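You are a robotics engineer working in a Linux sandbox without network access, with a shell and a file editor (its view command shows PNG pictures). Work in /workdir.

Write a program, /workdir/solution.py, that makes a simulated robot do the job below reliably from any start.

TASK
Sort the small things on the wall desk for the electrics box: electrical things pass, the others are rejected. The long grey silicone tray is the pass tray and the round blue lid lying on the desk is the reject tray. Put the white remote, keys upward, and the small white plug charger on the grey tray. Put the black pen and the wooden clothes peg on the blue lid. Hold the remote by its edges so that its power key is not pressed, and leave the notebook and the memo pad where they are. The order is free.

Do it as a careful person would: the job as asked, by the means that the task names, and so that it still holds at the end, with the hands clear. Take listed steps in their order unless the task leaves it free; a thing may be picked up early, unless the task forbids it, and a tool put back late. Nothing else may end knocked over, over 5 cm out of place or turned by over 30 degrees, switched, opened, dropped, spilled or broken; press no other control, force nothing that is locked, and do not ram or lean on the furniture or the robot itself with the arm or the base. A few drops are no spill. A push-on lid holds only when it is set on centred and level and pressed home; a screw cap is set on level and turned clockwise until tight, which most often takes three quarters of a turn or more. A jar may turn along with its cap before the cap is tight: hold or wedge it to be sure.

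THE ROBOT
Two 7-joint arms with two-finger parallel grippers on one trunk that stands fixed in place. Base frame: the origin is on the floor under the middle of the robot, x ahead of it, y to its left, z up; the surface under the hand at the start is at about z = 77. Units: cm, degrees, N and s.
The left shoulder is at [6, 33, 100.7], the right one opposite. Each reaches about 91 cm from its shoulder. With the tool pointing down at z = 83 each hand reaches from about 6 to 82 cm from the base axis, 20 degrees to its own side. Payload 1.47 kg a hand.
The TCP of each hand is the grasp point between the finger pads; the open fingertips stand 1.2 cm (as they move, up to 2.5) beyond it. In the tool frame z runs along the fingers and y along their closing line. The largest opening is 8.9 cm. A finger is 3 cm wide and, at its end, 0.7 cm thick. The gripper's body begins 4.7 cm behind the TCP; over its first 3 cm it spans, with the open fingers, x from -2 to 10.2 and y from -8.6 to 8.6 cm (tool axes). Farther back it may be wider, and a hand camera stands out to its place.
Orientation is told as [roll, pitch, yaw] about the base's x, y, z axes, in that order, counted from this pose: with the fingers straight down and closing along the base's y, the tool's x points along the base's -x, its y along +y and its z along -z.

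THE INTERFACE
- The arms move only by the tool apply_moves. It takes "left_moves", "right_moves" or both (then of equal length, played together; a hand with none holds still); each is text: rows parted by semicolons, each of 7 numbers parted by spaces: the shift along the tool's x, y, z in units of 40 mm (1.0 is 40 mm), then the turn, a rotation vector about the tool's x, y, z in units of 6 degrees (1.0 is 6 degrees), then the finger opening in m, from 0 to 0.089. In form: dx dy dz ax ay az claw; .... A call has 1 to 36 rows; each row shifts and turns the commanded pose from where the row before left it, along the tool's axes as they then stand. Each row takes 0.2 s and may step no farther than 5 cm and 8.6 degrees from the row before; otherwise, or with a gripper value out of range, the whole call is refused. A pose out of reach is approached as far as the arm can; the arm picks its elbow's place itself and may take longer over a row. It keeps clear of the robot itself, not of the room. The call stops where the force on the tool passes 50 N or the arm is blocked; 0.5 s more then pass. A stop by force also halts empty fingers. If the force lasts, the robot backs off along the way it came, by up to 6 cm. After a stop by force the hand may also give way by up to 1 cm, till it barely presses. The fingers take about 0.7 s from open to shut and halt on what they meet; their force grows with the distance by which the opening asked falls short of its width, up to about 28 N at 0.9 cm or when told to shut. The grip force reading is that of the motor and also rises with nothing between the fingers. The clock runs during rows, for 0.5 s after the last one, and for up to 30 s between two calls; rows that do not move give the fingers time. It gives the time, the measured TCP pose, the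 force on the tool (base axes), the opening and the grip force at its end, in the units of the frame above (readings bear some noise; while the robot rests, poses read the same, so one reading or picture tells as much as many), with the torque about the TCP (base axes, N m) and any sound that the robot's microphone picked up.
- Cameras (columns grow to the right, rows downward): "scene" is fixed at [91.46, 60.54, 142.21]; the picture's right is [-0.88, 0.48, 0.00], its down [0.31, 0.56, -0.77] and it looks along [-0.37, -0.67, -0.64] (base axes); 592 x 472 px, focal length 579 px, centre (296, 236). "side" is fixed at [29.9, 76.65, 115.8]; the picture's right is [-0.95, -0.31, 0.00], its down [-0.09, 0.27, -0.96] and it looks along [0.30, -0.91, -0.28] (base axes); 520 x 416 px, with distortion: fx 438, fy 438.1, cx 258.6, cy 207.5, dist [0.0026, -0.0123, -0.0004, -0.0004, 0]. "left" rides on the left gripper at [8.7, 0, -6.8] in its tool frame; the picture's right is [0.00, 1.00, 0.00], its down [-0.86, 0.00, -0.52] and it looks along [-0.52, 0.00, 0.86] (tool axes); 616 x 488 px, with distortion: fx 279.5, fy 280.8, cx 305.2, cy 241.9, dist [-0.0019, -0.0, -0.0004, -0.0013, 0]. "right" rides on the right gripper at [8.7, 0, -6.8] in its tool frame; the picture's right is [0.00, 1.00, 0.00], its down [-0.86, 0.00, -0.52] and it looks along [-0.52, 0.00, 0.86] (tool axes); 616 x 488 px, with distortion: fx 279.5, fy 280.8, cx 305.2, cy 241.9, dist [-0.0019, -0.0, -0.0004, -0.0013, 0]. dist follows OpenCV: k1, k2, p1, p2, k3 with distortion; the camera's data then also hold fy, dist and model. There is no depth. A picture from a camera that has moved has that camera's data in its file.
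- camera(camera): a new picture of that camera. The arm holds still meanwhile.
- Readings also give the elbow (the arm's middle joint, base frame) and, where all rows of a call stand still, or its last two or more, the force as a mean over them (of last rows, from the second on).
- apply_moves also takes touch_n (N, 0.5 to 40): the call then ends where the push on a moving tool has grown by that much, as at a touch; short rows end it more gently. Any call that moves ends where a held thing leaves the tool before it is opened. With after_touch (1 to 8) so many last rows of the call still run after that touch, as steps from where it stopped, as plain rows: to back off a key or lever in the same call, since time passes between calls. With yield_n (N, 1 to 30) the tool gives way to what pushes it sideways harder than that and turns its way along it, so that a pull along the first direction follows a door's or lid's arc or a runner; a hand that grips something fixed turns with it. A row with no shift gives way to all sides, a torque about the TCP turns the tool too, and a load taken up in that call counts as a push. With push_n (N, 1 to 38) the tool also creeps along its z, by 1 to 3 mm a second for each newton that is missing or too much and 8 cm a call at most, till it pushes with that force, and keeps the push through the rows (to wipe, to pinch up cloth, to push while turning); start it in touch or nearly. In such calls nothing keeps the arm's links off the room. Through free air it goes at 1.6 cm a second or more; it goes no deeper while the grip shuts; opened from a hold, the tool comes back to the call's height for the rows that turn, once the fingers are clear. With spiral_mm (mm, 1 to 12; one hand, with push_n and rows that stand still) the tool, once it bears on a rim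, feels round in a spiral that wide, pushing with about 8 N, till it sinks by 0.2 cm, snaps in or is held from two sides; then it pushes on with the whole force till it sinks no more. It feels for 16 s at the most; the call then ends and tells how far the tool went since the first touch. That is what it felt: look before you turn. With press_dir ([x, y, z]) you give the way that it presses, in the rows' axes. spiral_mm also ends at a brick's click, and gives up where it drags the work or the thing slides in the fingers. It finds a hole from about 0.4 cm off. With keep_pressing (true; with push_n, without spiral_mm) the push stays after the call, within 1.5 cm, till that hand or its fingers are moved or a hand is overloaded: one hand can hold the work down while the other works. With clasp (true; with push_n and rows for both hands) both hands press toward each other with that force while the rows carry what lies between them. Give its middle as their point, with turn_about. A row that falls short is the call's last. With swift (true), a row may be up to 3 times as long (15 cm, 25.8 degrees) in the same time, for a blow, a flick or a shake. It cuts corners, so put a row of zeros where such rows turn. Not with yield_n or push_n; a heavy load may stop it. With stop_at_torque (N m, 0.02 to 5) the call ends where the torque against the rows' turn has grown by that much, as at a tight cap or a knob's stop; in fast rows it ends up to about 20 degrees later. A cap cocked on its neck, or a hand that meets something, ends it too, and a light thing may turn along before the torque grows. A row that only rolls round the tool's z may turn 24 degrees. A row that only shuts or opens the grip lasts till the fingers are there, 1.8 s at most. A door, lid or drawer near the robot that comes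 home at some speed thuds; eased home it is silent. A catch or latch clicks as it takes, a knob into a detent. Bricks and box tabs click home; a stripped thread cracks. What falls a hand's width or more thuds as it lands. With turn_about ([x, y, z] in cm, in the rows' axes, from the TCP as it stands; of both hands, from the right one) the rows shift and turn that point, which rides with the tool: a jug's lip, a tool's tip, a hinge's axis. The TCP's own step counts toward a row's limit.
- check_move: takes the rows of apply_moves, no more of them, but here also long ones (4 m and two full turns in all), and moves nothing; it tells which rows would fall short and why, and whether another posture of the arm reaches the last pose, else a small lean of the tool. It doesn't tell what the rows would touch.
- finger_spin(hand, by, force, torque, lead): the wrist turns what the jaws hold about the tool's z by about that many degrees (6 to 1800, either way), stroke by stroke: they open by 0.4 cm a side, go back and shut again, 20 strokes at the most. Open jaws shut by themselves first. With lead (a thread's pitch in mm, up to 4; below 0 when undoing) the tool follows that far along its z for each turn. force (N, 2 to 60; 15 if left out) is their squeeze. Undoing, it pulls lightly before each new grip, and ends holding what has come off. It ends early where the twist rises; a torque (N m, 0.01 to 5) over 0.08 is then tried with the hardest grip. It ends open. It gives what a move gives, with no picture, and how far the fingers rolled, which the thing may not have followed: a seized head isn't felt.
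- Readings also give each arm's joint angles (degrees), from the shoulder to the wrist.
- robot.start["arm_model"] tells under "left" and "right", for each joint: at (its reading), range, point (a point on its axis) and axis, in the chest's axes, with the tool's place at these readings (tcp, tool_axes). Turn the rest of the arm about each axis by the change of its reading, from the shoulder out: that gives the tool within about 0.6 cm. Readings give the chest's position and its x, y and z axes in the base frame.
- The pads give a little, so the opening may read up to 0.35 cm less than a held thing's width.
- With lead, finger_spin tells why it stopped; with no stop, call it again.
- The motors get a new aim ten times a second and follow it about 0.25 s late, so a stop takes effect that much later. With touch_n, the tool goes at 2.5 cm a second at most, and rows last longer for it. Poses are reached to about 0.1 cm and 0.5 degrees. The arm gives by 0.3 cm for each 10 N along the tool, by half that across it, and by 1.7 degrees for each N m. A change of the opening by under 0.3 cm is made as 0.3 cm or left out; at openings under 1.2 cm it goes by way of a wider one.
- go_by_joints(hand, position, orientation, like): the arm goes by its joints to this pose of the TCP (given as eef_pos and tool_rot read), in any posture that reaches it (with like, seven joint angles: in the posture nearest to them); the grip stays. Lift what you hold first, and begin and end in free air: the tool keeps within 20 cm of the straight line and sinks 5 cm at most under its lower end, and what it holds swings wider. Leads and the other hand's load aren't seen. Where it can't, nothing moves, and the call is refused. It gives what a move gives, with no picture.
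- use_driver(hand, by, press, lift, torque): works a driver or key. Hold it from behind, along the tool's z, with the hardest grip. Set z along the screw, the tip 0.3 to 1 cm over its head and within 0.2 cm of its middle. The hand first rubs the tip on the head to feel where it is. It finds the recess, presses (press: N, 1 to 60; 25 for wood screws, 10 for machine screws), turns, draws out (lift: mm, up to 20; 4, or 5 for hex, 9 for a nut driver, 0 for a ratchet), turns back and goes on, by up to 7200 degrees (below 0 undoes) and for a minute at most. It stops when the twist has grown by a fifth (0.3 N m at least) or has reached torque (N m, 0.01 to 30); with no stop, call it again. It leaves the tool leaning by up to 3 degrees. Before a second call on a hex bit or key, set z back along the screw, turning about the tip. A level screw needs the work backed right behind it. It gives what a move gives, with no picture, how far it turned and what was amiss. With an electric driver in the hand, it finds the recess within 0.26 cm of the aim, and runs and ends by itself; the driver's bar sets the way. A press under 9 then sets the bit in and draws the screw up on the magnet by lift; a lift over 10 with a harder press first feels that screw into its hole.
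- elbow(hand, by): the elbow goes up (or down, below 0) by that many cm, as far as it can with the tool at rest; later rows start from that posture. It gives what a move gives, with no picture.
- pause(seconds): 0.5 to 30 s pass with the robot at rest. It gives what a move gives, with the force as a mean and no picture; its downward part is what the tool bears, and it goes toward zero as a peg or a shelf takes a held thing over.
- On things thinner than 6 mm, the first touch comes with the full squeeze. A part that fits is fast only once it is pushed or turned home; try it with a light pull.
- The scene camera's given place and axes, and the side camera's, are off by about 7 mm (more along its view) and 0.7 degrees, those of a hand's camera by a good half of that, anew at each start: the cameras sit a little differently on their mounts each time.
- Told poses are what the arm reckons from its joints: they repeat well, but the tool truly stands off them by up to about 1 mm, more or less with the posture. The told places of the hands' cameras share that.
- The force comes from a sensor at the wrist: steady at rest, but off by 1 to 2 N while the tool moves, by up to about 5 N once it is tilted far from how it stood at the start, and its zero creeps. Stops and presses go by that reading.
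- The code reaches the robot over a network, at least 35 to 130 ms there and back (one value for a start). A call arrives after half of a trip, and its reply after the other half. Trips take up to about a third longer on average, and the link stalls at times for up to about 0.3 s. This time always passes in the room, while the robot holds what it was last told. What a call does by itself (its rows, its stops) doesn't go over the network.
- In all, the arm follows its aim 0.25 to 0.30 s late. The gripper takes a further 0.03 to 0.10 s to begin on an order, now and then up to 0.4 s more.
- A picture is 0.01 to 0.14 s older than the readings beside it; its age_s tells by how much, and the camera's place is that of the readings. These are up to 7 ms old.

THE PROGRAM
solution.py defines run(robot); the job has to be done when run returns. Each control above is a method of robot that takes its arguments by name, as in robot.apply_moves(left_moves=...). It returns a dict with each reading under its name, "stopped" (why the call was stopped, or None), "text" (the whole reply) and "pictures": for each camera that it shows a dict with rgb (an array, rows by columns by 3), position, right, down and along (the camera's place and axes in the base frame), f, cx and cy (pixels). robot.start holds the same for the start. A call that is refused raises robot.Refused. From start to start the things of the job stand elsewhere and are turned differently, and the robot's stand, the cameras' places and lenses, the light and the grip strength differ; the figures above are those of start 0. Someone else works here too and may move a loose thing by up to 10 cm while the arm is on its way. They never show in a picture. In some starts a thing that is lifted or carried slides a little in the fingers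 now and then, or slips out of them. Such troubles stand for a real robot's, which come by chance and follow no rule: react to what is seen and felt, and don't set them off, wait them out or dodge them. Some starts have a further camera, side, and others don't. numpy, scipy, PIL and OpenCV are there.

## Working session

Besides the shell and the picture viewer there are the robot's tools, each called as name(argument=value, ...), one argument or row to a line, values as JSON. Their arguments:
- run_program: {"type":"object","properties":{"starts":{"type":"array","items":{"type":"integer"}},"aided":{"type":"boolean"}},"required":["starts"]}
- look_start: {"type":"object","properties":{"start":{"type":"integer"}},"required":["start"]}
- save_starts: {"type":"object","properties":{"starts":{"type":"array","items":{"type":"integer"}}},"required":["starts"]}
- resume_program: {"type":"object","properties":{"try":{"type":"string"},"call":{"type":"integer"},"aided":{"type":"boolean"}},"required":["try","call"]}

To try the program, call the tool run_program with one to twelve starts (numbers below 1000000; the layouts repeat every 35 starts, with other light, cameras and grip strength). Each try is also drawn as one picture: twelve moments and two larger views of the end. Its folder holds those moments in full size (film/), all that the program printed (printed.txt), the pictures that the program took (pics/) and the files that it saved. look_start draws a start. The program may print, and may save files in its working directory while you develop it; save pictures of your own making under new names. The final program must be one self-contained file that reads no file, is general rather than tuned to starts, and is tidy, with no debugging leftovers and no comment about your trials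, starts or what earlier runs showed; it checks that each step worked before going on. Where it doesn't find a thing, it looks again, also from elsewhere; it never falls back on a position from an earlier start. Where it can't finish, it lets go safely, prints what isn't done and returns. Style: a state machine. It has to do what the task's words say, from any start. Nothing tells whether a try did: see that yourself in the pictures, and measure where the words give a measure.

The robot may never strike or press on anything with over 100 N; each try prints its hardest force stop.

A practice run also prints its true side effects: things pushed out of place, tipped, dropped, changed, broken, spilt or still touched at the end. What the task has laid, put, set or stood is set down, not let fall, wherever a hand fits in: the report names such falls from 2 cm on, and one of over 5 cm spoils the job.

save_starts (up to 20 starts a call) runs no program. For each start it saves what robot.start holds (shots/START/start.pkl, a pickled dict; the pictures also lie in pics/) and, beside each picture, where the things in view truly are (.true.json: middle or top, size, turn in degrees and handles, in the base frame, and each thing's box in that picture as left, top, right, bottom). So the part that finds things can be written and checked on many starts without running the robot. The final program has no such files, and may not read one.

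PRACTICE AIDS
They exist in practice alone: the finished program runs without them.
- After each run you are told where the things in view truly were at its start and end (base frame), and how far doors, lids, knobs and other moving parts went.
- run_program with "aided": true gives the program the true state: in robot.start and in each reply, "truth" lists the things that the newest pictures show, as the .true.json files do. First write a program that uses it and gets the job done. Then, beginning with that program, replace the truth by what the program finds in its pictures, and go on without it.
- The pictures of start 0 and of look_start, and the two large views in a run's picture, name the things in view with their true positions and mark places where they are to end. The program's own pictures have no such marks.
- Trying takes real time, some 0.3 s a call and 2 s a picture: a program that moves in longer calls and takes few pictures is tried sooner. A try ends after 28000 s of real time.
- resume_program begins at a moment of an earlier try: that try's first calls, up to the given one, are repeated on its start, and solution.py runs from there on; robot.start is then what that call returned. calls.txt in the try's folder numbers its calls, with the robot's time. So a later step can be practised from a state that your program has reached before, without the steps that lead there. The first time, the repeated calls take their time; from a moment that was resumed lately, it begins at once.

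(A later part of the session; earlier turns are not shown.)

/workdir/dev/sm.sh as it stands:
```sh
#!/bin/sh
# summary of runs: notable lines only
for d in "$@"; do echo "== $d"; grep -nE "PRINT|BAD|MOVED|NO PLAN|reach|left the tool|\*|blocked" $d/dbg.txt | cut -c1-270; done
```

run_program(
  starts=[18,19,35,36,37,38],
  aided=true,
)

```text
start 18: the program ran to its end; ended at 272 s after 138 calls; force stops 0; side effects: none; picture: runs/012_start18/film.png
truly, at the start (base frame, cm): air conditioner remote middle [57.1, 18.6, 79.1], turned -45.0 degrees; silicone iron rest middle [43.8, -2.8, 77.6], turned 45.0 degrees; pen middle [64.4, 18.3, 78.7], turned -55.0 degrees; blue tub lid middle [70.4, -2.4, 77.5], turned -45.0 degrees; clothes peg middle [64.0, -22.2, 77.5], turned -74.0 degrees; plug charger middle [82.3, 41.2, 78.2], turned -19.0 degrees; power key middle [56.7, 18.3, 80.2], slid to -0.0 (shut 0.0, open 0.2); notebook middle [60.7, 14.9, 77.6], turned -51.0 degrees; memo pad middle [57.1, 6.6, 78.6], turned -69.0 degrees; peg jaw middle [64.8, -22.5, 77.5], turned to -0.0 degrees (shut 0.0, open 15.0); right desk drawer middle [62.7, 10.0, 68.0], slid to 0.0 (shut 0.0, open 28.0)
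truly, at the end (base frame, cm): air conditioner remote middle [41.7, -0.6, 78.5], turned -134.0 degrees; silicone iron rest middle [43.8, -2.8, 77.6], turned 45.0 degrees; pen middle [69.8, -2.5, 78.4], turned -100.0 degrees; blue tub lid middle [70.4, -2.4, 77.5], turned -45.0 degrees; clothes peg middle [70.8, 1.3, 78.4], turned -10.0 degrees; plug charger middle [50.7, -8.5, 79.4], turned 46.0 degrees; power key middle [41.3, -0.3, 79.6], slid to -0.0 (shut 0.0, open 0.2); memo pad middle [57.1, 6.6, 78.6], turned -69.0 degrees; notebook middle [60.7, 14.9, 77.6], turned -51.0 degrees; peg jaw middle [71.2, 0.5, 78.4], turned to -0.0 degrees (shut 0.0, open 15.0); right desk drawer middle [62.7, 10.0, 68.0], slid to 0.0 (shut 0.0, open 28.0)
truly, parts that move: power key slides from 0 (shut) to 2 (open) mm: -0 at the start, -0 to 0.1 on the way, -0 at the end; peg jaw turns from 0 (shut) to 15 (open) degrees: -0 at the start, -0 to -0 on the way, -0 at the end; right desk drawer slides from 0 (shut) to 280 (open) mm: 0 at the start, 0 to 0 on the way, 0 at the end; left desk drawer slides from 0 (shut) to 280 (open) mm: 0 at the start, 0 to 0 on the way, 0 at the end
Trouble in CARRY: forced drop
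Trouble in CARRY: forced drop
Trouble in CARRY: forced drop
Trouble in CARRY: forced drop

start 19: the program ran to its end; ended at 308 s after 158 calls; force stops 0; side effects: none; picture: runs/012_start19/film.png
truly, at the start (base frame, cm): air conditioner remote middle [58.5, 10.1, 79.1], turned -45.0 degrees; silicone iron rest middle [45.3, -11.4, 77.6], turned 45.0 degrees; pen middle [65.9, 9.8, 78.7], turned -55.0 degrees; blue tub lid middle [71.8, -11.0, 77.5], turned -45.0 degrees; clothes peg middle [63.3, -20.2, 77.5], turned 47.0 degrees; plug charger middle [75.6, 21.3, 78.2], turned -84.0 degrees; power key middle [58.2, 9.7, 80.2], slid to -0.0 (shut 0.0, open 0.2); notebook middle [62.2, 6.4, 77.6], turned -51.0 degrees; peg jaw middle [63.1, -19.4, 77.5], turned to -0.0 degrees (shut 0.0, open 15.0); memo pad middle [58.5, -2.0, 78.6], turned -69.0 degrees; right desk drawer middle [59.2, 6.5, 68.0], slid to 0.0 (shut 0.0, open 28.0)
truly, at the end (base frame, cm): air conditioner remote middle [43.3, -9.0, 78.5], turned -135.0 degrees; silicone iron rest middle [45.3, -11.4, 77.6], turned 45.0 degrees; pen middle [71.6, -11.2, 78.4], turned 120.0 degrees; blue tub lid middle [71.8, -11.0, 77.5], turned -45.0 degrees; clothes peg middle [69.9, -7.9, 78.4], turned 30.0 degrees; plug charger middle [51.1, -18.4, 78.8], turned -134.0 degrees; power key middle [43.0, -8.6, 79.6], slid to -0.0 (shut 0.0, open 0.2); memo pad middle [58.7, -2.3, 78.6], turned -72.0 degrees; notebook middle [62.2, 6.4, 77.6], turned -51.0 degrees; peg jaw middle [70.7, -8.3, 78.4], turned to -0.0 degrees (shut 0.0, open 15.0); right desk drawer middle [59.2, 6.5, 68.0], slid to 0.0 (shut 0.0, open 28.0)
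truly, parts that move: power key slides from 0 (shut) to 2 (open) mm: -0 at the start, -0 to -0 on the way, -0 at the end; peg jaw turns from 0 (shut) to 15 (open) degrees: -0 at the start, -0 to -0 on the way, -0 at the end; right desk drawer slides from 0 (shut) to 280 (open) mm: 0 at the start, 0 to 0 on the way, 0 at the end
Trouble in CARRY: forced drop
Trouble in CARRY: forced drop
Trouble in CARRY: forced drop
Trouble in CARRY: forced drop

start 35: the program ran to its end; ended at 348 s after 166 calls; force stops 0; side effects: remote power was changed; picture: runs/012_start35/film.png
truly, at the start (base frame, cm): air conditioner remote middle [57.6, 11.0, 79.1], turned -45.0 degrees; silicone iron rest middle [44.4, -10.5, 77.6], turned 45.0 degrees; pen middle [65.0, 10.7, 78.7], turned -55.0 degrees; blue tub lid middle [70.9, -10.1, 77.5], turned -45.0 degrees; clothes peg middle [78.0, -16.1, 77.5], turned 47.0 degrees; plug charger middle [83.9, 18.8, 78.2], turned 125.0 degrees; power key middle [57.3, 10.6, 80.2], slid to -0.0 (shut 0.0, open 0.2); memo pad middle [57.6, -1.1, 78.6], turned -69.0 degrees; notebook middle [61.3, 7.3, 77.6], turned -51.0 degrees
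truly, at the end (base frame, cm): air conditioner remote middle [42.6, -7.9, 78.5], turned -135.0 degrees; silicone iron rest middle [44.4, -10.5, 77.6], turned 45.0 degrees; pen middle [70.5, -10.5, 78.4], turned -111.0 degrees; blue tub lid middle [70.8, -10.4, 77.5], turned -47.0 degrees; clothes peg middle [71.3, -14.1, 78.4], turned 10.0 degrees; plug charger middle [51.9, -15.5, 78.8], turned 45.0 degrees; power key middle [42.2, -7.5, 79.6], slid to -0.0 (shut 0.0, open 0.2); memo pad middle [57.6, -1.1, 78.6], turned -69.0 degrees; notebook middle [61.3, 7.3, 77.6], turned -51.0 degrees; peg jaw middle [71.6, -13.3, 78.4], turned to -0.0 degrees (shut 0.0, open 15.0); right desk drawer middle [62.7, 2.9, 68.0], slid to 0.0 (shut 0.0, open 28.0)
truly, parts that move: power key slides from 0 (shut) to 2 (open) mm: -0 at the start, -0 to 0.2 on the way, -0 at the end; peg jaw turns from 0 (shut) to 15 (open) degrees: -0 at the start, -0 to -0 on the way, -0 at the end; right desk drawer slides from 0 (shut) to 280 (open) mm: 0 at the start, 0 to 0 on the way, 0 at the end; left desk drawer slides from 0 (shut) to 280 (open) mm: 0 at the start, 0 to 0 on the way, 0 at the end
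Trouble in CARRY: forced drop
Trouble in GRASP: the pen is not where it was
Trouble in CARRY: forced drop
Trouble in CARRY: forced drop
Trouble in CARRY: forced drop

start 36: the program ran to its end; ended at 306 s after 160 calls; force stops 0; side effects: none; picture: runs/012_start36/film.png
truly, at the start (base frame, cm): air conditioner remote middle [67.0, 8.8, 79.1], turned -45.0 degrees; silicone iron rest middle [53.8, -12.6, 77.6], turned 45.0 degrees; pen middle [74.4, 8.5, 78.7], turned -55.0 degrees; blue tub lid middle [80.3, -12.3, 77.5], turned -45.0 degrees; clothes peg middle [69.3, -23.0, 77.5], turned -124.0 degrees; plug charger middle [79.1, 27.3, 78.2], turned -166.0 degrees; peg jaw middle [69.6, -23.8, 77.5], turned to -0.0 degrees (shut 0.0, open 15.0); memo pad middle [67.0, -3.2, 78.6], turned -69.0 degrees; power key middle [66.7, 8.4, 80.2], slid to -0.0 (shut 0.0, open 0.2); notebook middle [70.7, 5.1, 77.6], turned -51.0 degrees; right desk drawer middle [66.3, -0.6, 68.0], slid to 0.0 (shut 0.0, open 28.0)
truly, at the end (base frame, cm): air conditioner remote middle [52.0, -10.8, 78.5], turned -137.0 degrees; silicone iron rest middle [53.8, -12.6, 77.6], turned 45.0 degrees; pen middle [80.2, -12.2, 78.4], turned -60.0 degrees; blue tub lid middle [80.5, -12.3, 77.5], turned -45.0 degrees; clothes peg middle [78.5, -9.0, 78.4], turned -150.0 degrees; plug charger middle [59.4, -19.7, 78.8], turned -137.0 degrees; power key middle [51.7, -10.5, 79.6], slid to -0.0 (shut 0.0, open 0.2); memo pad middle [67.0, -3.4, 78.6], turned -69.0 degrees; peg jaw middle [78.5, -9.9, 78.4], turned to -0.0 degrees (shut 0.0, open 15.0); notebook middle [70.7, 5.1, 77.6], turned -51.0 degrees; right desk drawer middle [66.3, -0.6, 68.0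], slid to 0.0 (shut 0.0, open 28.0)
truly, parts that move: peg jaw turns from 0 (shut) to 15 (open) degrees: -0 at the start, -0 to -0 on the way, -0 at the end; power key slides from 0 (shut) to 2 (open) mm: -0 at the start, -0 to -0 on the way, -0 at the end; right desk drawer slides from 0 (shut) to 280 (open) mm: 0 at the start, 0 to 0 on the way, 0 at the end; left desk drawer slides from 0 (shut) to 280 (open) mm: 0 at the start, 0 to 0 on the way, 0 at the end
Trouble in CARRY: forced drop
Trouble in GRASP: the pen is not where it was
Trouble in CARRY: the right hand was stopped in row 5 (right hand): the held thing left the tool
Trouble in CARRY: forced drop
Trouble in CARRY: forced drop
Trouble in CARRY: forced drop

start 37: the program ran to its end; ended at 267 s after 137 calls; force stops 0; side effects: remote power was changed; picture: runs/012_start37/film.png
truly, at the start (base frame, cm): air conditioner remote middle [57.6, 11.0, 79.1], turned -45.0 degrees; silicone iron rest middle [44.4, -10.4, 77.6], turned 45.0 degrees; pen middle [65.0, 10.7, 78.7], turned -55.0 degrees; blue tub lid middle [70.9, -10.1, 77.5], turned -45.0 degrees; clothes peg middle [63.3, -24.7, 77.5], turned 21.0 degrees; plug charger middle [86.2, 22.0, 78.2], turned 6.0 degrees; power key middle [57.3, 10.6, 80.2], slid to -0.0 (shut 0.0, open 0.2); notebook middle [61.3, 7.3, 77.6], turned -51.0 degrees; memo pad middle [57.6, -1.0, 78.6], turned -69.0 degrees; peg jaw middle [63.5, -23.8, 77.5], turned to -0.0 degrees (shut 0.0, open 15.0); right desk drawer middle [62.7, 2.9, 68.0], slid to 0.0 (shut 0.0, open 28.0)
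truly, at the end (base frame, cm): air conditioner remote middle [40.0, -4.5, 78.5], turned -134.0 degrees; silicone iron rest middle [44.4, -10.4, 77.6], turned 45.0 degrees; pen middle [70.9, -10.2, 78.4], turned -61.0 degrees; blue tub lid middle [71.0, -10.2, 77.5], turned -45.0 degrees; clothes peg middle [69.2, -7.6, 78.4], turned 29.0 degrees; plug charger middle [50.1, -17.1, 78.8], turned -135.0 degrees; power key middle [39.6, -4.1, 79.6], slid to -0.0 (shut 0.0, open 0.2); memo pad middle [57.6, -1.0, 78.6], turned -69.0 degrees; notebook middle [61.3, 7.3, 77.6], turned -51.0 degrees; peg jaw middle [69.3, -6.7, 78.4], turned to -0.0 degrees (shut 0.0, open 15.0); right desk drawer middle [62.7, 2.9, 68.0], slid to 0.0 (shut 0.0, open 28.0)
truly, parts that move: power key slides from 0 (shut) to 2 (open) mm: -0 at the start, -0 to 0.2 on the way, -0 at the end; peg jaw turns from 0 (shut) to 15 (open) degrees: -0 at the start, -0 to -0 on the way, -0 at the end; right desk drawer slides from 0 (shut) to 280 (open) mm: 0 at the start, 0 to 0 on the way, 0 at the end
Trouble in CARRY: forced drop
Trouble in CARRY: forced drop
Trouble in CARRY: forced drop
Trouble in CARRY: forced drop

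start 38: the program ran to its end; ended at 274 s after 139 calls; force stops 0; side effects: none; picture: runs/012_start38/film.png
truly, at the start (base frame, cm): air conditioner remote middle [57.4, 11.2, 79.1], turned -45.0 degrees; silicone iron rest middle [44.2, -10.2, 77.6], turned 45.0 degrees; pen middle [64.8, 10.9, 78.7], turned -55.0 degrees; blue tub lid middle [70.7, -9.9, 77.5], turned -45.0 degrees; clothes peg middle [63.8, -27.2, 77.5], turned -129.0 degrees; plug charger middle [83.7, 37.9, 78.2], turned -168.0 degrees; memo pad middle [57.4, -0.8, 78.6], turned -69.0 degrees; peg jaw middle [64.1, -28.0, 77.5], turned to -0.0 degrees (shut 0.0, open 15.0); power key middle [57.1, 10.8, 80.2], slid to -0.0 (shut 0.0, open 0.2); notebook middle [61.1, 7.5, 77.6], turned -51.0 degrees; right desk drawer middle [62.7, 2.9, 68.0], slid to 0.0 (shut 0.0, open 28.0)
truly, at the end (base frame, cm): air conditioner remote middle [41.8, -8.0, 78.5], turned -133.0 degrees; silicone iron rest middle [44.2, -10.2, 77.6], turned 45.0 degrees; pen middle [70.5, -9.9, 78.4], turned -105.0 degrees; blue tub lid middle [70.8, -9.9, 77.5], turned -44.0 degrees; clothes peg middle [72.5, -12.5, 78.4], turned -150.0 degrees; plug charger middle [51.5, -15.6, 78.8], turned 46.0 degrees; power key middle [41.4, -7.6, 79.6], slid to -0.0 (shut 0.0, open 0.2); memo pad middle [57.4, -0.8, 78.6], turned -69.0 degrees; notebook middle [61.1, 7.5, 77.6], turned -51.0 degrees; peg jaw middle [72.4, -13.4, 78.4], turned to -0.0 degrees (shut 0.0, open 15.0); right desk drawer middle [62.7, 2.9, 68.0], slid to 0.0 (shut 0.0, open 28.0)
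truly, parts that move: peg jaw turns from 0 (shut) to 15 (open) degrees: -0 at the start, -0 to -0 on the way, -0 at the end; power key slides from 0 (shut) to 2 (open) mm: -0 at the start, -0 to -0 on the way, -0 at the end; right desk drawer slides from 0 (shut) to 280 (open) mm: 0 at the start, 0 to 0 on the way, 0 at the end; left desk drawer slides from 0 (shut) to 280 (open) mm: 0 at the start, 0 to 0 on the way, 0 at the end
Trouble in CARRY: forced drop
Trouble in CARRY: forced drop
Trouble in APPROACH: there is no free way for the right hand
Trouble in CARRY: forced drop
Trouble in CARRY: forced drop
```

```bash
cd /workdir; sh dev/sm.sh runs/012_* | grep -v "elbow"; for s in 35 37; do echo; grep -B8 -A32 "forced drop remote" runs/012_start$s/dbg.txt | cut -c1-200; done
```

```text
== runs/012_start18
27:PRINT forced drop pen 2 17 [65.2 17. ]
28:PRINT Trouble in CARRY: forced drop
76:PRINT forced drop peg 9 18 [ 67.5 -10.5]
77:PRINT Trouble in CARRY: forced drop
82:  look 53 right lid=(-0.0 -0.1 0) pen(-0.4 0.3 1) peg MOVED(2.5)(-0.2 -0.3 -1 tilt180) | sought | cpu 0.4
126:PRINT forced drop remote 5 25 [54.4 15.3]
127:PRINT Trouble in CARRY: forced drop
175:PRINT forced drop charger 1 42 [81.6 41.5]
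176:PRINT Trouble in CARRY: forced drop
184:  look 118 left charger* MOVED(3.3)(-0.1 -0.1 -0 tilt90) | sought | cpu 0.4
189:  look 120 left charger*(0.1 0.0 1 tilt90) | sought | cpu 0.3
193:  look 122 left charger*(0.1 0.0 1 tilt90) | sought | cpu 0.2
207:  look 134 left remote=(0.2 -0.1 -0) charger*(0.2 0.1 179 tilt90) | sought | cpu 0.3
215:  look 138 left lid=(0.2 -0.2 0) tray(0.0 0.0 0) notebook=(-0.2 -0.0 1) memo(-0.3 -0.5 0) remote(0.1 -0.0 -1) charger*(-0.0 0.0 -180 tilt90) pen=(-0.1 0.4 1) peg=(0.0 -0.5 1 tilt180) | sought | cpu 0.5
== runs/012_start19
26:PRINT forced drop pen 11 17 [69.9 -4.1]
27:PRINT Trouble in CARRY: forced drop
96:PRINT forced drop peg 4 12 [ 65.3 -16.4]
97:PRINT Trouble in CARRY: forced drop
105:  look 75 right lid(0.2 -0.1 0) notebook=(-0.0 -0.1 -0) memo(0.1 -0.5 -2) pen(1.1 -0.4 0) BAD peg MOVED(5.5)(0.1 -0.4 0 tilt180) | sought | cpu 0.7
110:  look 77 right lid(0.1 -0.0 0) pen(1.2 -0.4 0) BAD peg(0.1 -0.4 1 tilt180) | sought | cpu 0.2
127:  look 90 right lid=(0.1 -0.0 0) pen=(1.2 -0.4 0) BAD peg(0.1 -0.3 -0 tilt180) | sought | cpu 0.4
147:PRINT forced drop remote 6 25 [55.4  6. ]
148:PRINT Trouble in CARRY: forced drop
197:PRINT forced drop charger 15 33 [64.9  4.2]
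198:PRINT Trouble in CARRY: forced drop
== runs/012_start35
28:PRINT forced drop pen 12 17 [69.7 -4.3]
29:PRINT Trouble in CARRY: forced drop
56:  look 44 left lid(0.1 0.4 0) tray(-0.0 -0.5 0) notebook(0.3 -0.2 -0) memo(0.3 0.2 0) remote=(0.1 0.0 0) charger=(0.1 0.1 -0) pen MOVED(3.0)(1.4 -0.3 -1) BAD | sought | cpu 0.8
67:PRINT Trouble in GRASP: the pen is not where it was
81:  look 56 left pen(1.2 -0.1 -0) BAD | sought | cpu 0.2
94:  look 67 left lid(-0.2 0.5 0) pen(0.8 -0.7 88) BAD peg(0.5 0.3 -1) | sought | cpu 0.2
102:  look 71 right lid=(-0.2 0.5 0) pen=(0.8 -0.7 88) BAD peg(0.1 0.2 -1) | sought | cpu 0.3
115:PRINT forced drop peg 5 12 [ 75.  -14.7]
116:PRINT Trouble in CARRY: forced drop
121:  look 84 right lid=(-0.2 0.5 0) pen(-0.2 -0.0 -9) BAD peg(0.0 0.1 0) | sought | cpu 0.5
127:  look 86 right lid(0.0 0.0 0) pen=(-0.2 -0.0 -9) BAD peg(0.1 -0.1 0) | sought | cpu 0.5
144:  look 99 right lid(0.0 0.1 0) pen=(-0.0 -0.4 32) BAD peg(0.1 -0.0 -1) | sought | cpu 0.4
164:PRINT forced drop remote 2 25 [57.1 10.4]
165:PRINT Trouble in CARRY: forced drop
167:   . 112 240.2 left 2 [56.97, 10.42, 84.66] [0.0, -0.4, -138.9] F [-0.3, 0.1, 0.5] gap 0.0 q [34, 25, -12, 105, 7, 51, 60] e [21, 24, 125] STOP stopped in row 2 (left hand): the held thing left the tool; the commanded pose is now the 
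214:PRINT forced drop charger 14 34 [71.3  3.5]
215:PRINT Trouble in CARRY: forced drop
220:  look 147 left lid=(0.0 0.1 0) memo=(0.3 0.2 0) charger MOVED(2.5)(-0.1 -0.1 -1 tilt18) pen(0.0 -0.4 32) BAD | sought | cpu 0.6
249:  look 164 left lid(0.1 0.4 0) notebook=(0.3 -0.2 -0) memo(0.4 -0.2 -1) pen(-0.4 -0.3 32) BAD peg(0.2 0.2 -0) | sought charger remote tray | cpu 1.1
== runs/012_start36
26:PRINT forced drop pen 3 17 [75.8  5.5]
27:PRINT Trouble in CARRY: forced drop
32:  look 21 right charger MOVED(3.3)(-0.4 0.4 -98) BAD pen(0.4 0.5 -1) | sought | cpu 0.5
43:PRINT Trouble in GRASP: the pen is not where it was
52:  look 29 right lid=(0.1 -0.2 0) charger=(-0.4 0.4 -98) BAD pen(0.0 0.5 -0) | sought | cpu 0.3
62:   . 36 67.7 right 16 [76.5, 0.8, 83.25] [-0.1, 39.7, -148.1] F [-1.1, 3.4, -0.4] gap 0.0 q [27, 52, 0, 80, 23, 10, -27] e [29, -21, 115] STOP stopped in row 5 (right hand): the held thing left the tool; the commanded pose is now the
63:PRINT Trouble in CARRY: the right hand was stopped in row 5 (right hand): the held thing left the tool
68:  look 40 right lid=(0.1 -0.2 0) charger=(-0.4 0.4 -98) BAD | sought pen | cpu 0.6
71:  look 42 right lid(-0.2 0.2 0) notebook(0.1 0.1 0) memo(0.1 0.3 -0) remote(0.1 0.0 -0) pen MOVED(3.0)(-0.0 0.5 -1) | sought | cpu 0.7
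112:PRINT forced drop peg 13 14 [78.8 -9.3]
113:PRINT Trouble in CARRY: forced drop
164:PRINT forced drop remote 17 25 [56.4 -4.6]
165:PRINT Trouble in CARRY: forced drop
170:  look 106 left tray=(-0.1 -0.1 -1) remote MOVED(2.0)(-0.2 -0.0 -2 tilt8) | sought | cpu 0.5
199:  look 123 left charger MOVED(3.2)(0.0 0.2 3) | sought | cpu 0.3
218:PRINT forced drop charger 21 37 [69.3  0.4]
219:PRINT Trouble in CARRY: forced drop
== runs/012_start37
26:PRINT forced drop pen 2 17 [65.8  9.2]
27:PRINT Trouble in CARRY: forced drop
74:PRINT forced drop peg 4 15 [ 64.4 -20.3]
75:PRINT Trouble in CARRY: forced drop
83:  look 53 right lid(-0.1 -0.1 0) tray=(-0.3 -0.1 1) memo(-0.1 -0.2 2) pen=(0.1 0.3 -0) peg MOVED(3.0)(-0.0 0.0 0) | sought | cpu 0.7
125:PRINT forced drop remote 5 25 [55.  8.]
126:PRINT Trouble in CARRY: forced drop
174:PRINT forced drop charger 34 37 [ 53.1 -14.6]
175:PRINT Trouble in CARRY: forced drop
214:  look 137 left lid=(0.2 0.1 0) tray(0.2 -0.1 1) notebook=(0.0 -0.1 -1) memo(0.0 -0.4 0) remote MOVED(4.5)(0.1 0.1 -0) charger(-0.2 0.0 0) pen=(-0.2 0.5 0) peg=(0.0 -0.2 1) | sought | cpu 0.6
== runs/012_start38
26:PRINT forced drop pen 13 17 [69.5 -5.8]
27:PRINT Trouble in CARRY: forced drop
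32:  look 21 right lid=(-0.1 -0.3 0) pen MOVED(1.6)(0.5 0.5 78) BAD | sought | cpu 0.5
38:  look 23 right lid(-0.1 0.2 0) pen(0.4 0.5 78) BAD | sought | cpu 0.2
42:  look 25 right pen(0.5 0.5 78) BAD | sought | cpu 0.3
55:  look 36 right lid(0.0 0.1 0) memo=(-0.2 -0.0 1) pen(0.5 -0.4 -87) BAD | sought | cpu 0.2
74:PRINT forced drop peg 2 17 [ 64.4 -26. ]
75:PRINT Trouble in CARRY: forced drop
80:  look 51 right peg MOVED(2.1)(-0.0 0.1 -1) | sought | cpu 0.3
97:  look 61 right lid=(0.0 0.1 0) pen=(0.5 -0.4 -87) BAD | sought | cpu 0.2
103:  look 66 right lid(0.1 0.1 0) memo=(-0.2 -0.0 1) pen=(0.1 -0.3 45) BAD peg(-0.1 -0.0 0) | sought | cpu 0.3
108:PRINT Trouble in APPROACH: there is no free way for the right hand
110:  look 67 right lid(0.1 0.1 0) memo=(-0.2 -0.0 1) pen=(0.1 -0.3 45) BAD peg(-0.1 0.0 -0) | sought remote | cpu 0.4
113:  look 69 right lid=(0.1 0.1 0) notebook(-0.0 0.1 0) memo(0.1 -0.1 2) remote(0.0 0.0 0) pen=(0.1 -0.3 45) BAD | sought | cpu 0.3
131:PRINT forced drop remote 25 25 [41.9 -8.2]
132:PRINT Trouble in CARRY: forced drop
184:PRINT forced drop charger 35 45 [57.8 -5.3]
185:PRINT Trouble in CARRY: forced drop
191:  look 120 left lid=(0.1 0.1 0) memo(-0.0 -0.6 1) remote=(0.3 0.1 -1) charger(-0.3 0.0 1) pen(0.1 -0.5 45) BAD peg(0.5 -0.4 -1) | sought | cpu 0.5
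197:  look 122 left lid=(0.1 0.1 0) memo=(-0.0 -0.6 1) remote=(0.3 0.1 -1) charger(-0.4 -0.0 2) pen(0.0 -0.5 45) BAD peg(0.6 -0.4 -2) | sought | cpu 0.5
201:  look 124 left charger*(-0.4 -0.0 17) BAD | sought | cpu 0.3
220:  look 137 left lid(0.1 -0.2 0) notebook=(-0.0 0.1 0) memo(-0.0 -0.5 -1) pen(-0.1 0.2 45) BAD peg(0.1 -0.0 0) | sought charger remote tray | cpu 1.0
222:  look 139 left lid=(0.1 -0.2 0) tray(0.3 0.2 1) notebook=(-0.0 0.1 0) memo(-0.3 -0.6 0) remote(0.0 -0.1 -1) charger(-0.2 0.2 1) pen=(-0.1 0.2 45) BAD | sought | cpu 0.6

   . 105 232.3 left 36 [57.82, 11.22, 80.05] [0.0, 0.1, -134.8] F [-0.3, -0.2, 0.7] gap 6.8 q [34, 30, -12, 106, 8, 45, 62] e [23, 23, 124] STOP stopped in row 23 (left hand): the force on the tool ch
   . 106 233.0 left 1 [57.62, 11.29, 80.55] [0.0, 0.1, -134.8] F [-0.3, 0.1, 0.1] gap 6.8 q [34, 29, -12, 106, 8, 46, 63] e [22, 24, 124] 
   . 107 234.6 left 4 [57.64, 11.23, 80.52] [-0.1, -0.4, -135.0] F [-0.5, 0.2, 0.4] gap 4.79 q [34, 29, -12, 106, 9, 46, 62] e [22, 24, 124] 
CARRY
   . 108 236.0 left 4 [57.68, 11.23, 82.61] [0.0, -0.4, -135.0] F [-0.4, 0.0, -1.1] gap 4.79 q [34, 27, -12, 105, 8, 48, 62] e [22, 24, 124] 
   . 109 237.0 left 2 [57.02, 10.45, 82.61] [-0.1, -0.4, -138.9] F [-0.4, -0.2, -0.5] gap 4.79 q [34, 27, -11, 106, 7, 48, 60] e [21, 24, 124] 
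   . 110 237.9 left 2 [57.08, 10.28, 82.64] [0.0, -0.4, -138.9] F [-0.3, 0.1, 0.2] gap 6.38 q [34, 27, -11, 106, 7, 48, 60] e [21, 24, 124] 
   . 111 239.3 left 4 [57.08, 10.45, 82.7] [0.0, -0.3, -138.9] F [0.7, 0.7, 2.0] gap 0.0 q [34, 27, -11, 106, 7, 48, 60] e [21, 24, 124] 
PRINT forced drop remote 2 25 [57.1 10.4]
PRINT Trouble in CARRY: forced drop
RECOVER
   . 112 240.2 left 2 [56.97, 10.42, 84.66] [0.0, -0.4, -138.9] F [-0.3, 0.1, 0.5] gap 0.0 q [34, 25, -12, 105, 7, 51, 60] e [21, 24, 125] STOP stopped in row 2 (left hand): the held thing left the to
   . 113 242.2 left 4 [56.97, 10.44, 84.69] [-0.1, -0.4, -138.9] F [-0.1, 0.0, 0.2] gap 6.8 q [34, 25, -12, 105, 7, 51, 60] e [21, 24, 125] 
   . 114 243.4 left 3 [57.03, 10.42, 87.06] [0.0, -0.4, -138.9] F [-0.4, 0.0, -0.2] gap 6.8 q [34, 23, -12, 104, 6, 54, 61] e [20, 25, 126] 
  look 115 left memo=(0.3 0.2 0) remote(0.3 0.1 0) | sought | cpu 0.6
SURVEY
CHOOSE
  plan remote  right [57.0, 10.5, 80.6, 41.0, 0.0, 0.0] open 6.8 w 4.8 foot 78.2 cost 1.5 spot [42.7, -8.0, 77.6, 315.3] cpu 0.4
APPROACH
   . 116 249.0 left 19 [27.98, 41.04, 105.63] [0.2, 0.1, -179.8] F [-0.1, -0.1, 0.4] gap 8.89 q [21, -56, -24, 140, -20, 93, 6] e [-14, 43, 121] 
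   . 117 254.0 right 21 [56.89, 10.53, 86.52] [0.0, 0.0, -138.9] F [-0.6, -0.1, -0.6] gap 6.8 q [60, 50, -32, 66, 26, 71, -13] e [21, -13, 116] 
  look 118 right notebook=(0.3 -0.2 -0) memo=(0.3 0.2 0) remote(0.1 0.0 0) | sought | cpu 0.4
  plan remote  right [56.9, 10.3, 80.6, 41.2, 0.0, 0.0] open 6.8 w 4.8 foot 78.2 cost 0.0 spot [42.7, -8.0, 77.6, 315.3] cpu 0.3
GRASP
   . 119 256.4 right 5 [56.91, 10.29, 83.23] [0.0, 0.1, -139.0] F [-0.4, 0.0, -0.4] gap 6.8 q [60, 52, -31, 69, 27, 66, -14] e [21, -12, 115] 
  look 120 right remote(0.1 0.1 0) | sought | cpu 0.2
   . 121 261.8 right 36 [56.9, 10.22, 80.12] [0.0, 0.0, -138.5] F [-0.7, 0.1, 0.5] gap 6.8 q [60, 54, -32, 70, 29, 63, -15] e [22, -11, 114] STOP stopped in row 22 (right hand): the force on the tool 
   . 122 262.5 right 1 [56.84, 10.32, 80.61] [0.0, 0.0, -139.0] F [-0.3, 0.3, -0.6] gap 6.8 q [60, 54, -32, 70, 29, 64, -14] e [22, -11, 114] 
   . 123 264.1 right 4 [56.87, 10.3, 80.63] [0.0, 0.0, -139.1] F [-0.7, 0.4, -0.1] gap 4.79 q [60, 54, -32, 70, 29, 64, -14] e [22, -11, 114] 
CARRY
   . 124 265.3 right 3 [56.83, 10.26, 82.59] [0.0, 0.0, -139.1] F [-0.7, -0.4, -1.5] gap 4.79 q [60, 53, -32, 69, 28, 66, -14] e [21, -12, 115] 
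   . 125 270.9 right 25 [42.81, -8.02, 82.62] [0.0, -0.1, 135.7] F [-0.9, 0.2, -1.3] gap 4.79 q [100, 21, -67, 132, 28, 44, 58] e [8, -20, 127] 
  look 126 right  | sought | cpu 0.2
PLACE
   . 127 272.2 right 2 [42.58, -8.08, 82.62] [0.1, 0.0, 135.2] F [-0.5, 0.3, -1.8] gap 4.79 q [101, 20, -68, 132, 28, 44, 59] e [8, -20, 128] 
   . 128 276.9 right 36 [42.71, -7.97, 80.0] [0.0, 0.0, 135.2] F [-0.6, -0.2, 0.5] gap 4.79 q [96, 24, -61, 132, 33, 41, 55] e [9, -18, 126] STOP stopped in row 21 (right hand): the force on the tool 
   . 129 278.5 right 4 [42.71, -7.97, 80.0] [0.0, 0.0, 135.2] F [-0.5, 0.2, -0.4] gap 6.8 q [96, 24, -61, 132, 33, 41, 55] e [9, -18, 126] 
   . 130 280.1 right 5 [42.66, -8.04, 86.05] [0.0, 0.0, 135.2] F [-0.1, -0.1, -0.7] gap 6.8 q [108, 15, -76, 131, 20, 47, 64] e [8, -23, 129] 
  look 131 right remote(0.1 -0.0 -0) | sought | cpu 0.3
SURVEY
CHOOSE

   . 74 144.6 left 36 [57.66, 11.21, 80.09] [0.0, 0.0, -133.8] F [0.0, -0.1, 0.7] gap 6.79 q [4, 31, 21, 106, -15, 46, 79] e [25, 30, 123] STOP stopped in row 23 (left hand): the force on the tool cha
   . 75 145.4 left 1 [57.69, 11.29, 80.62] [0.0, 0.0, -134.3] F [0.0, 0.0, -0.1] gap 6.79 q [4, 31, 22, 106, -15, 46, 78] e [25, 30, 123] 
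   . 76 147.3 left 4 [57.69, 11.28, 80.61] [0.0, 0.0, -134.3] F [-0.2, 0.1, -0.2] gap 4.8 q [4, 31, 22, 106, -15, 47, 78] e [25, 30, 123] 
CARRY
   . 77 148.5 left 3 [57.7, 11.31, 82.59] [0.0, 0.0, -134.3] F [0.2, -0.1, -1.1] gap 4.8 q [3, 29, 22, 105, -14, 49, 78] e [24, 30, 124] 
   . 78 150.1 left 5 [55.06, 7.87, 82.61] [0.0, 0.0, -150.1] F [0.1, 0.0, -0.8] gap 4.8 q [4, 28, 26, 108, -16, 48, 68] e [24, 30, 125] 
   . 79 151.2 left 2 [55.07, 7.82, 82.6] [0.0, 0.0, -149.6] F [0.2, 0.2, -0.1] gap 6.41 q [4, 28, 26, 107, -16, 48, 68] e [24, 30, 125] 
   . 80 152.6 left 4 [55.05, 8.0, 82.64] [0.0, 0.0, -150.0] F [-0.3, 0.2, 1.4] gap 1.73 q [4, 27, 26, 108, -15, 48, 67] e [24, 29, 124] 
PRINT forced drop remote 5 25 [55.  8.]
PRINT Trouble in CARRY: forced drop
RECOVER
   . 81 154.0 left 4 [55.05, 8.0, 82.63] [0.0, 0.0, -150.0] F [0.0, 0.0, 1.3] gap 1.73 q [4, 27, 26, 108, -15, 48, 67] e [24, 29, 124] 
   . 82 155.8 left 36 [55.06, 7.99, 82.63] [0.0, 0.0, -150.0] F [0.3, 0.0, 1.3] gap 1.73 q [4, 28, 26, 108, -15, 48, 67] e [24, 29, 124] STOP stopped in row 6 (left hand): the force on the tool change
   . 83 157.6 left 4 [55.03, 8.0, 82.61] [0.0, -0.1, -150.0] F [0.2, 0.0, -0.2] gap 6.77 q [4, 27, 26, 108, -15, 48, 67] e [24, 29, 124] 
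   . 84 159.0 left 4 [55.04, 7.95, 87.03] [0.0, -0.1, -150.0] F [0.2, -0.1, -0.3] gap 6.77 q [3, 23, 27, 106, -13, 54, 66] e [22, 30, 126] 
  look 85 left tray=(-0.3 -0.1 1) memo(0.1 0.2 -1) remote(0.1 0.2 1) | sought | cpu 0.3
SURVEY
CHOOSE
  plan remote  left [54.9, 8.1, 80.8, 29.6, -10.0, 0.0] open 6.8 w 4.8 foot 78.2 cost 0.5 spot [42.5, -8.4, 77.6, 315.8] cpu 0.2
APPROACH
   . 86 161.3 left 5 [55.87, 8.6, 86.71] [0.1, -10.0, -150.4] F [0.3, -0.2, -0.2] gap 6.77 q [0, 29, 28, 98, -6, 62, 58] e [24, 31, 124] 
  look 87 left memo(-0.1 0.3 0) remote(0.1 0.2 -0) | sought | cpu 0.3
  plan remote  left [54.8, 8.0, 80.6, 28.5, 0.0, 0.0] open 5.7 w 4.8 foot 78.2 cost 1.0 spot [42.5, -8.4, 77.6, 315.8] cpu 0.3
GRASP
   . 88 164.1 left 7 [54.81, 7.97, 83.23] [-0.1, 0.1, -151.5] F [0.1, 0.1, -0.2] gap 5.64 q [5, 26, 25, 108, -15, 49, 66] e [23, 29, 125] 
  look 89 left remote(0.1 0.2 0) | sought | cpu 0.2
   . 90 168.9 left 36 [54.8, 7.96, 80.34] [-0.1, 0.1, -151.5] F [-0.1, 0.3, 0.5] gap 5.64 q [6, 29, 24, 109, -16, 45, 67] e [24, 29, 124] STOP stopped in row 19 (left hand): the force on the tool chan
   . 91 169.7 left 1 [54.83, 8.04, 80.69] [0.2, -0.3, -151.5] F [0.0, -0.1, -0.3] gap 5.64 q [5, 29, 24, 109, -16, 46, 66] e [24, 29, 124] 
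   . 92 171.3 left 4 [54.83, 8.04, 80.68] [0.1, -0.3, -151.5] F [0.2, 0.0, -0.2] gap 4.85 q [5, 29, 24, 109, -16, 46, 66] e [24, 29, 124] 
CARRY
   . 93 172.6 left 3 [54.74, 8.06, 82.52] [0.2, -0.3, -151.5] F [0.2, 0.0, -1.0] gap 4.85 q [5, 27, 25, 108, -14, 48, 65] e [23, 29, 125] 
   . 94 177.6 left 22 [42.56, -8.39, 82.58] [-0.2, 0.1, 135.9] F [0.1, -0.1, -1.0] gap 4.8 q [14, 32, 39, 107, -26, 51, 22] e [23, 25, 124] 
  look 95 left  | sought | cpu 0.3
PLACE
   . 96 179.0 left 2 [42.57, -8.39, 82.55] [-0.2, 0.1, 135.4] F [0.0, 0.1, -1.0] gap 4.8 q [14, 32, 39, 107, -26, 51, 21] e [23, 25, 124] 
   . 97 183.9 left 36 [42.54, -8.41, 80.09] [0.3, -0.3, 136.0] F [-0.2, 0.3, -0.3] gap 4.8 q [14, 35, 39, 107, -28, 49, 23] e [25, 25, 122] STOP stopped in row 21 (left hand): the force on the tool ch
   . 98 185.5 left 4 [42.54, -8.42, 80.09] [0.3, -0.2, 136.0] F [0.0, 0.1, -0.1] gap 5.71 q [14, 35, 39, 107, -28, 48, 23] e [25, 25, 122] 
   . 99 187.1 left 5 [42.5, -8.4, 86.13] [0.3, -0.2, 136.0] F [0.1, 0.0, -0.1] gap 5.71 q [12, 29, 42, 105, -23, 55, 20] e [22, 26, 124] 
  look 100 left remote(0.1 0.0 0) | sought | cpu 0.4
SURVEY
CHOOSE
```

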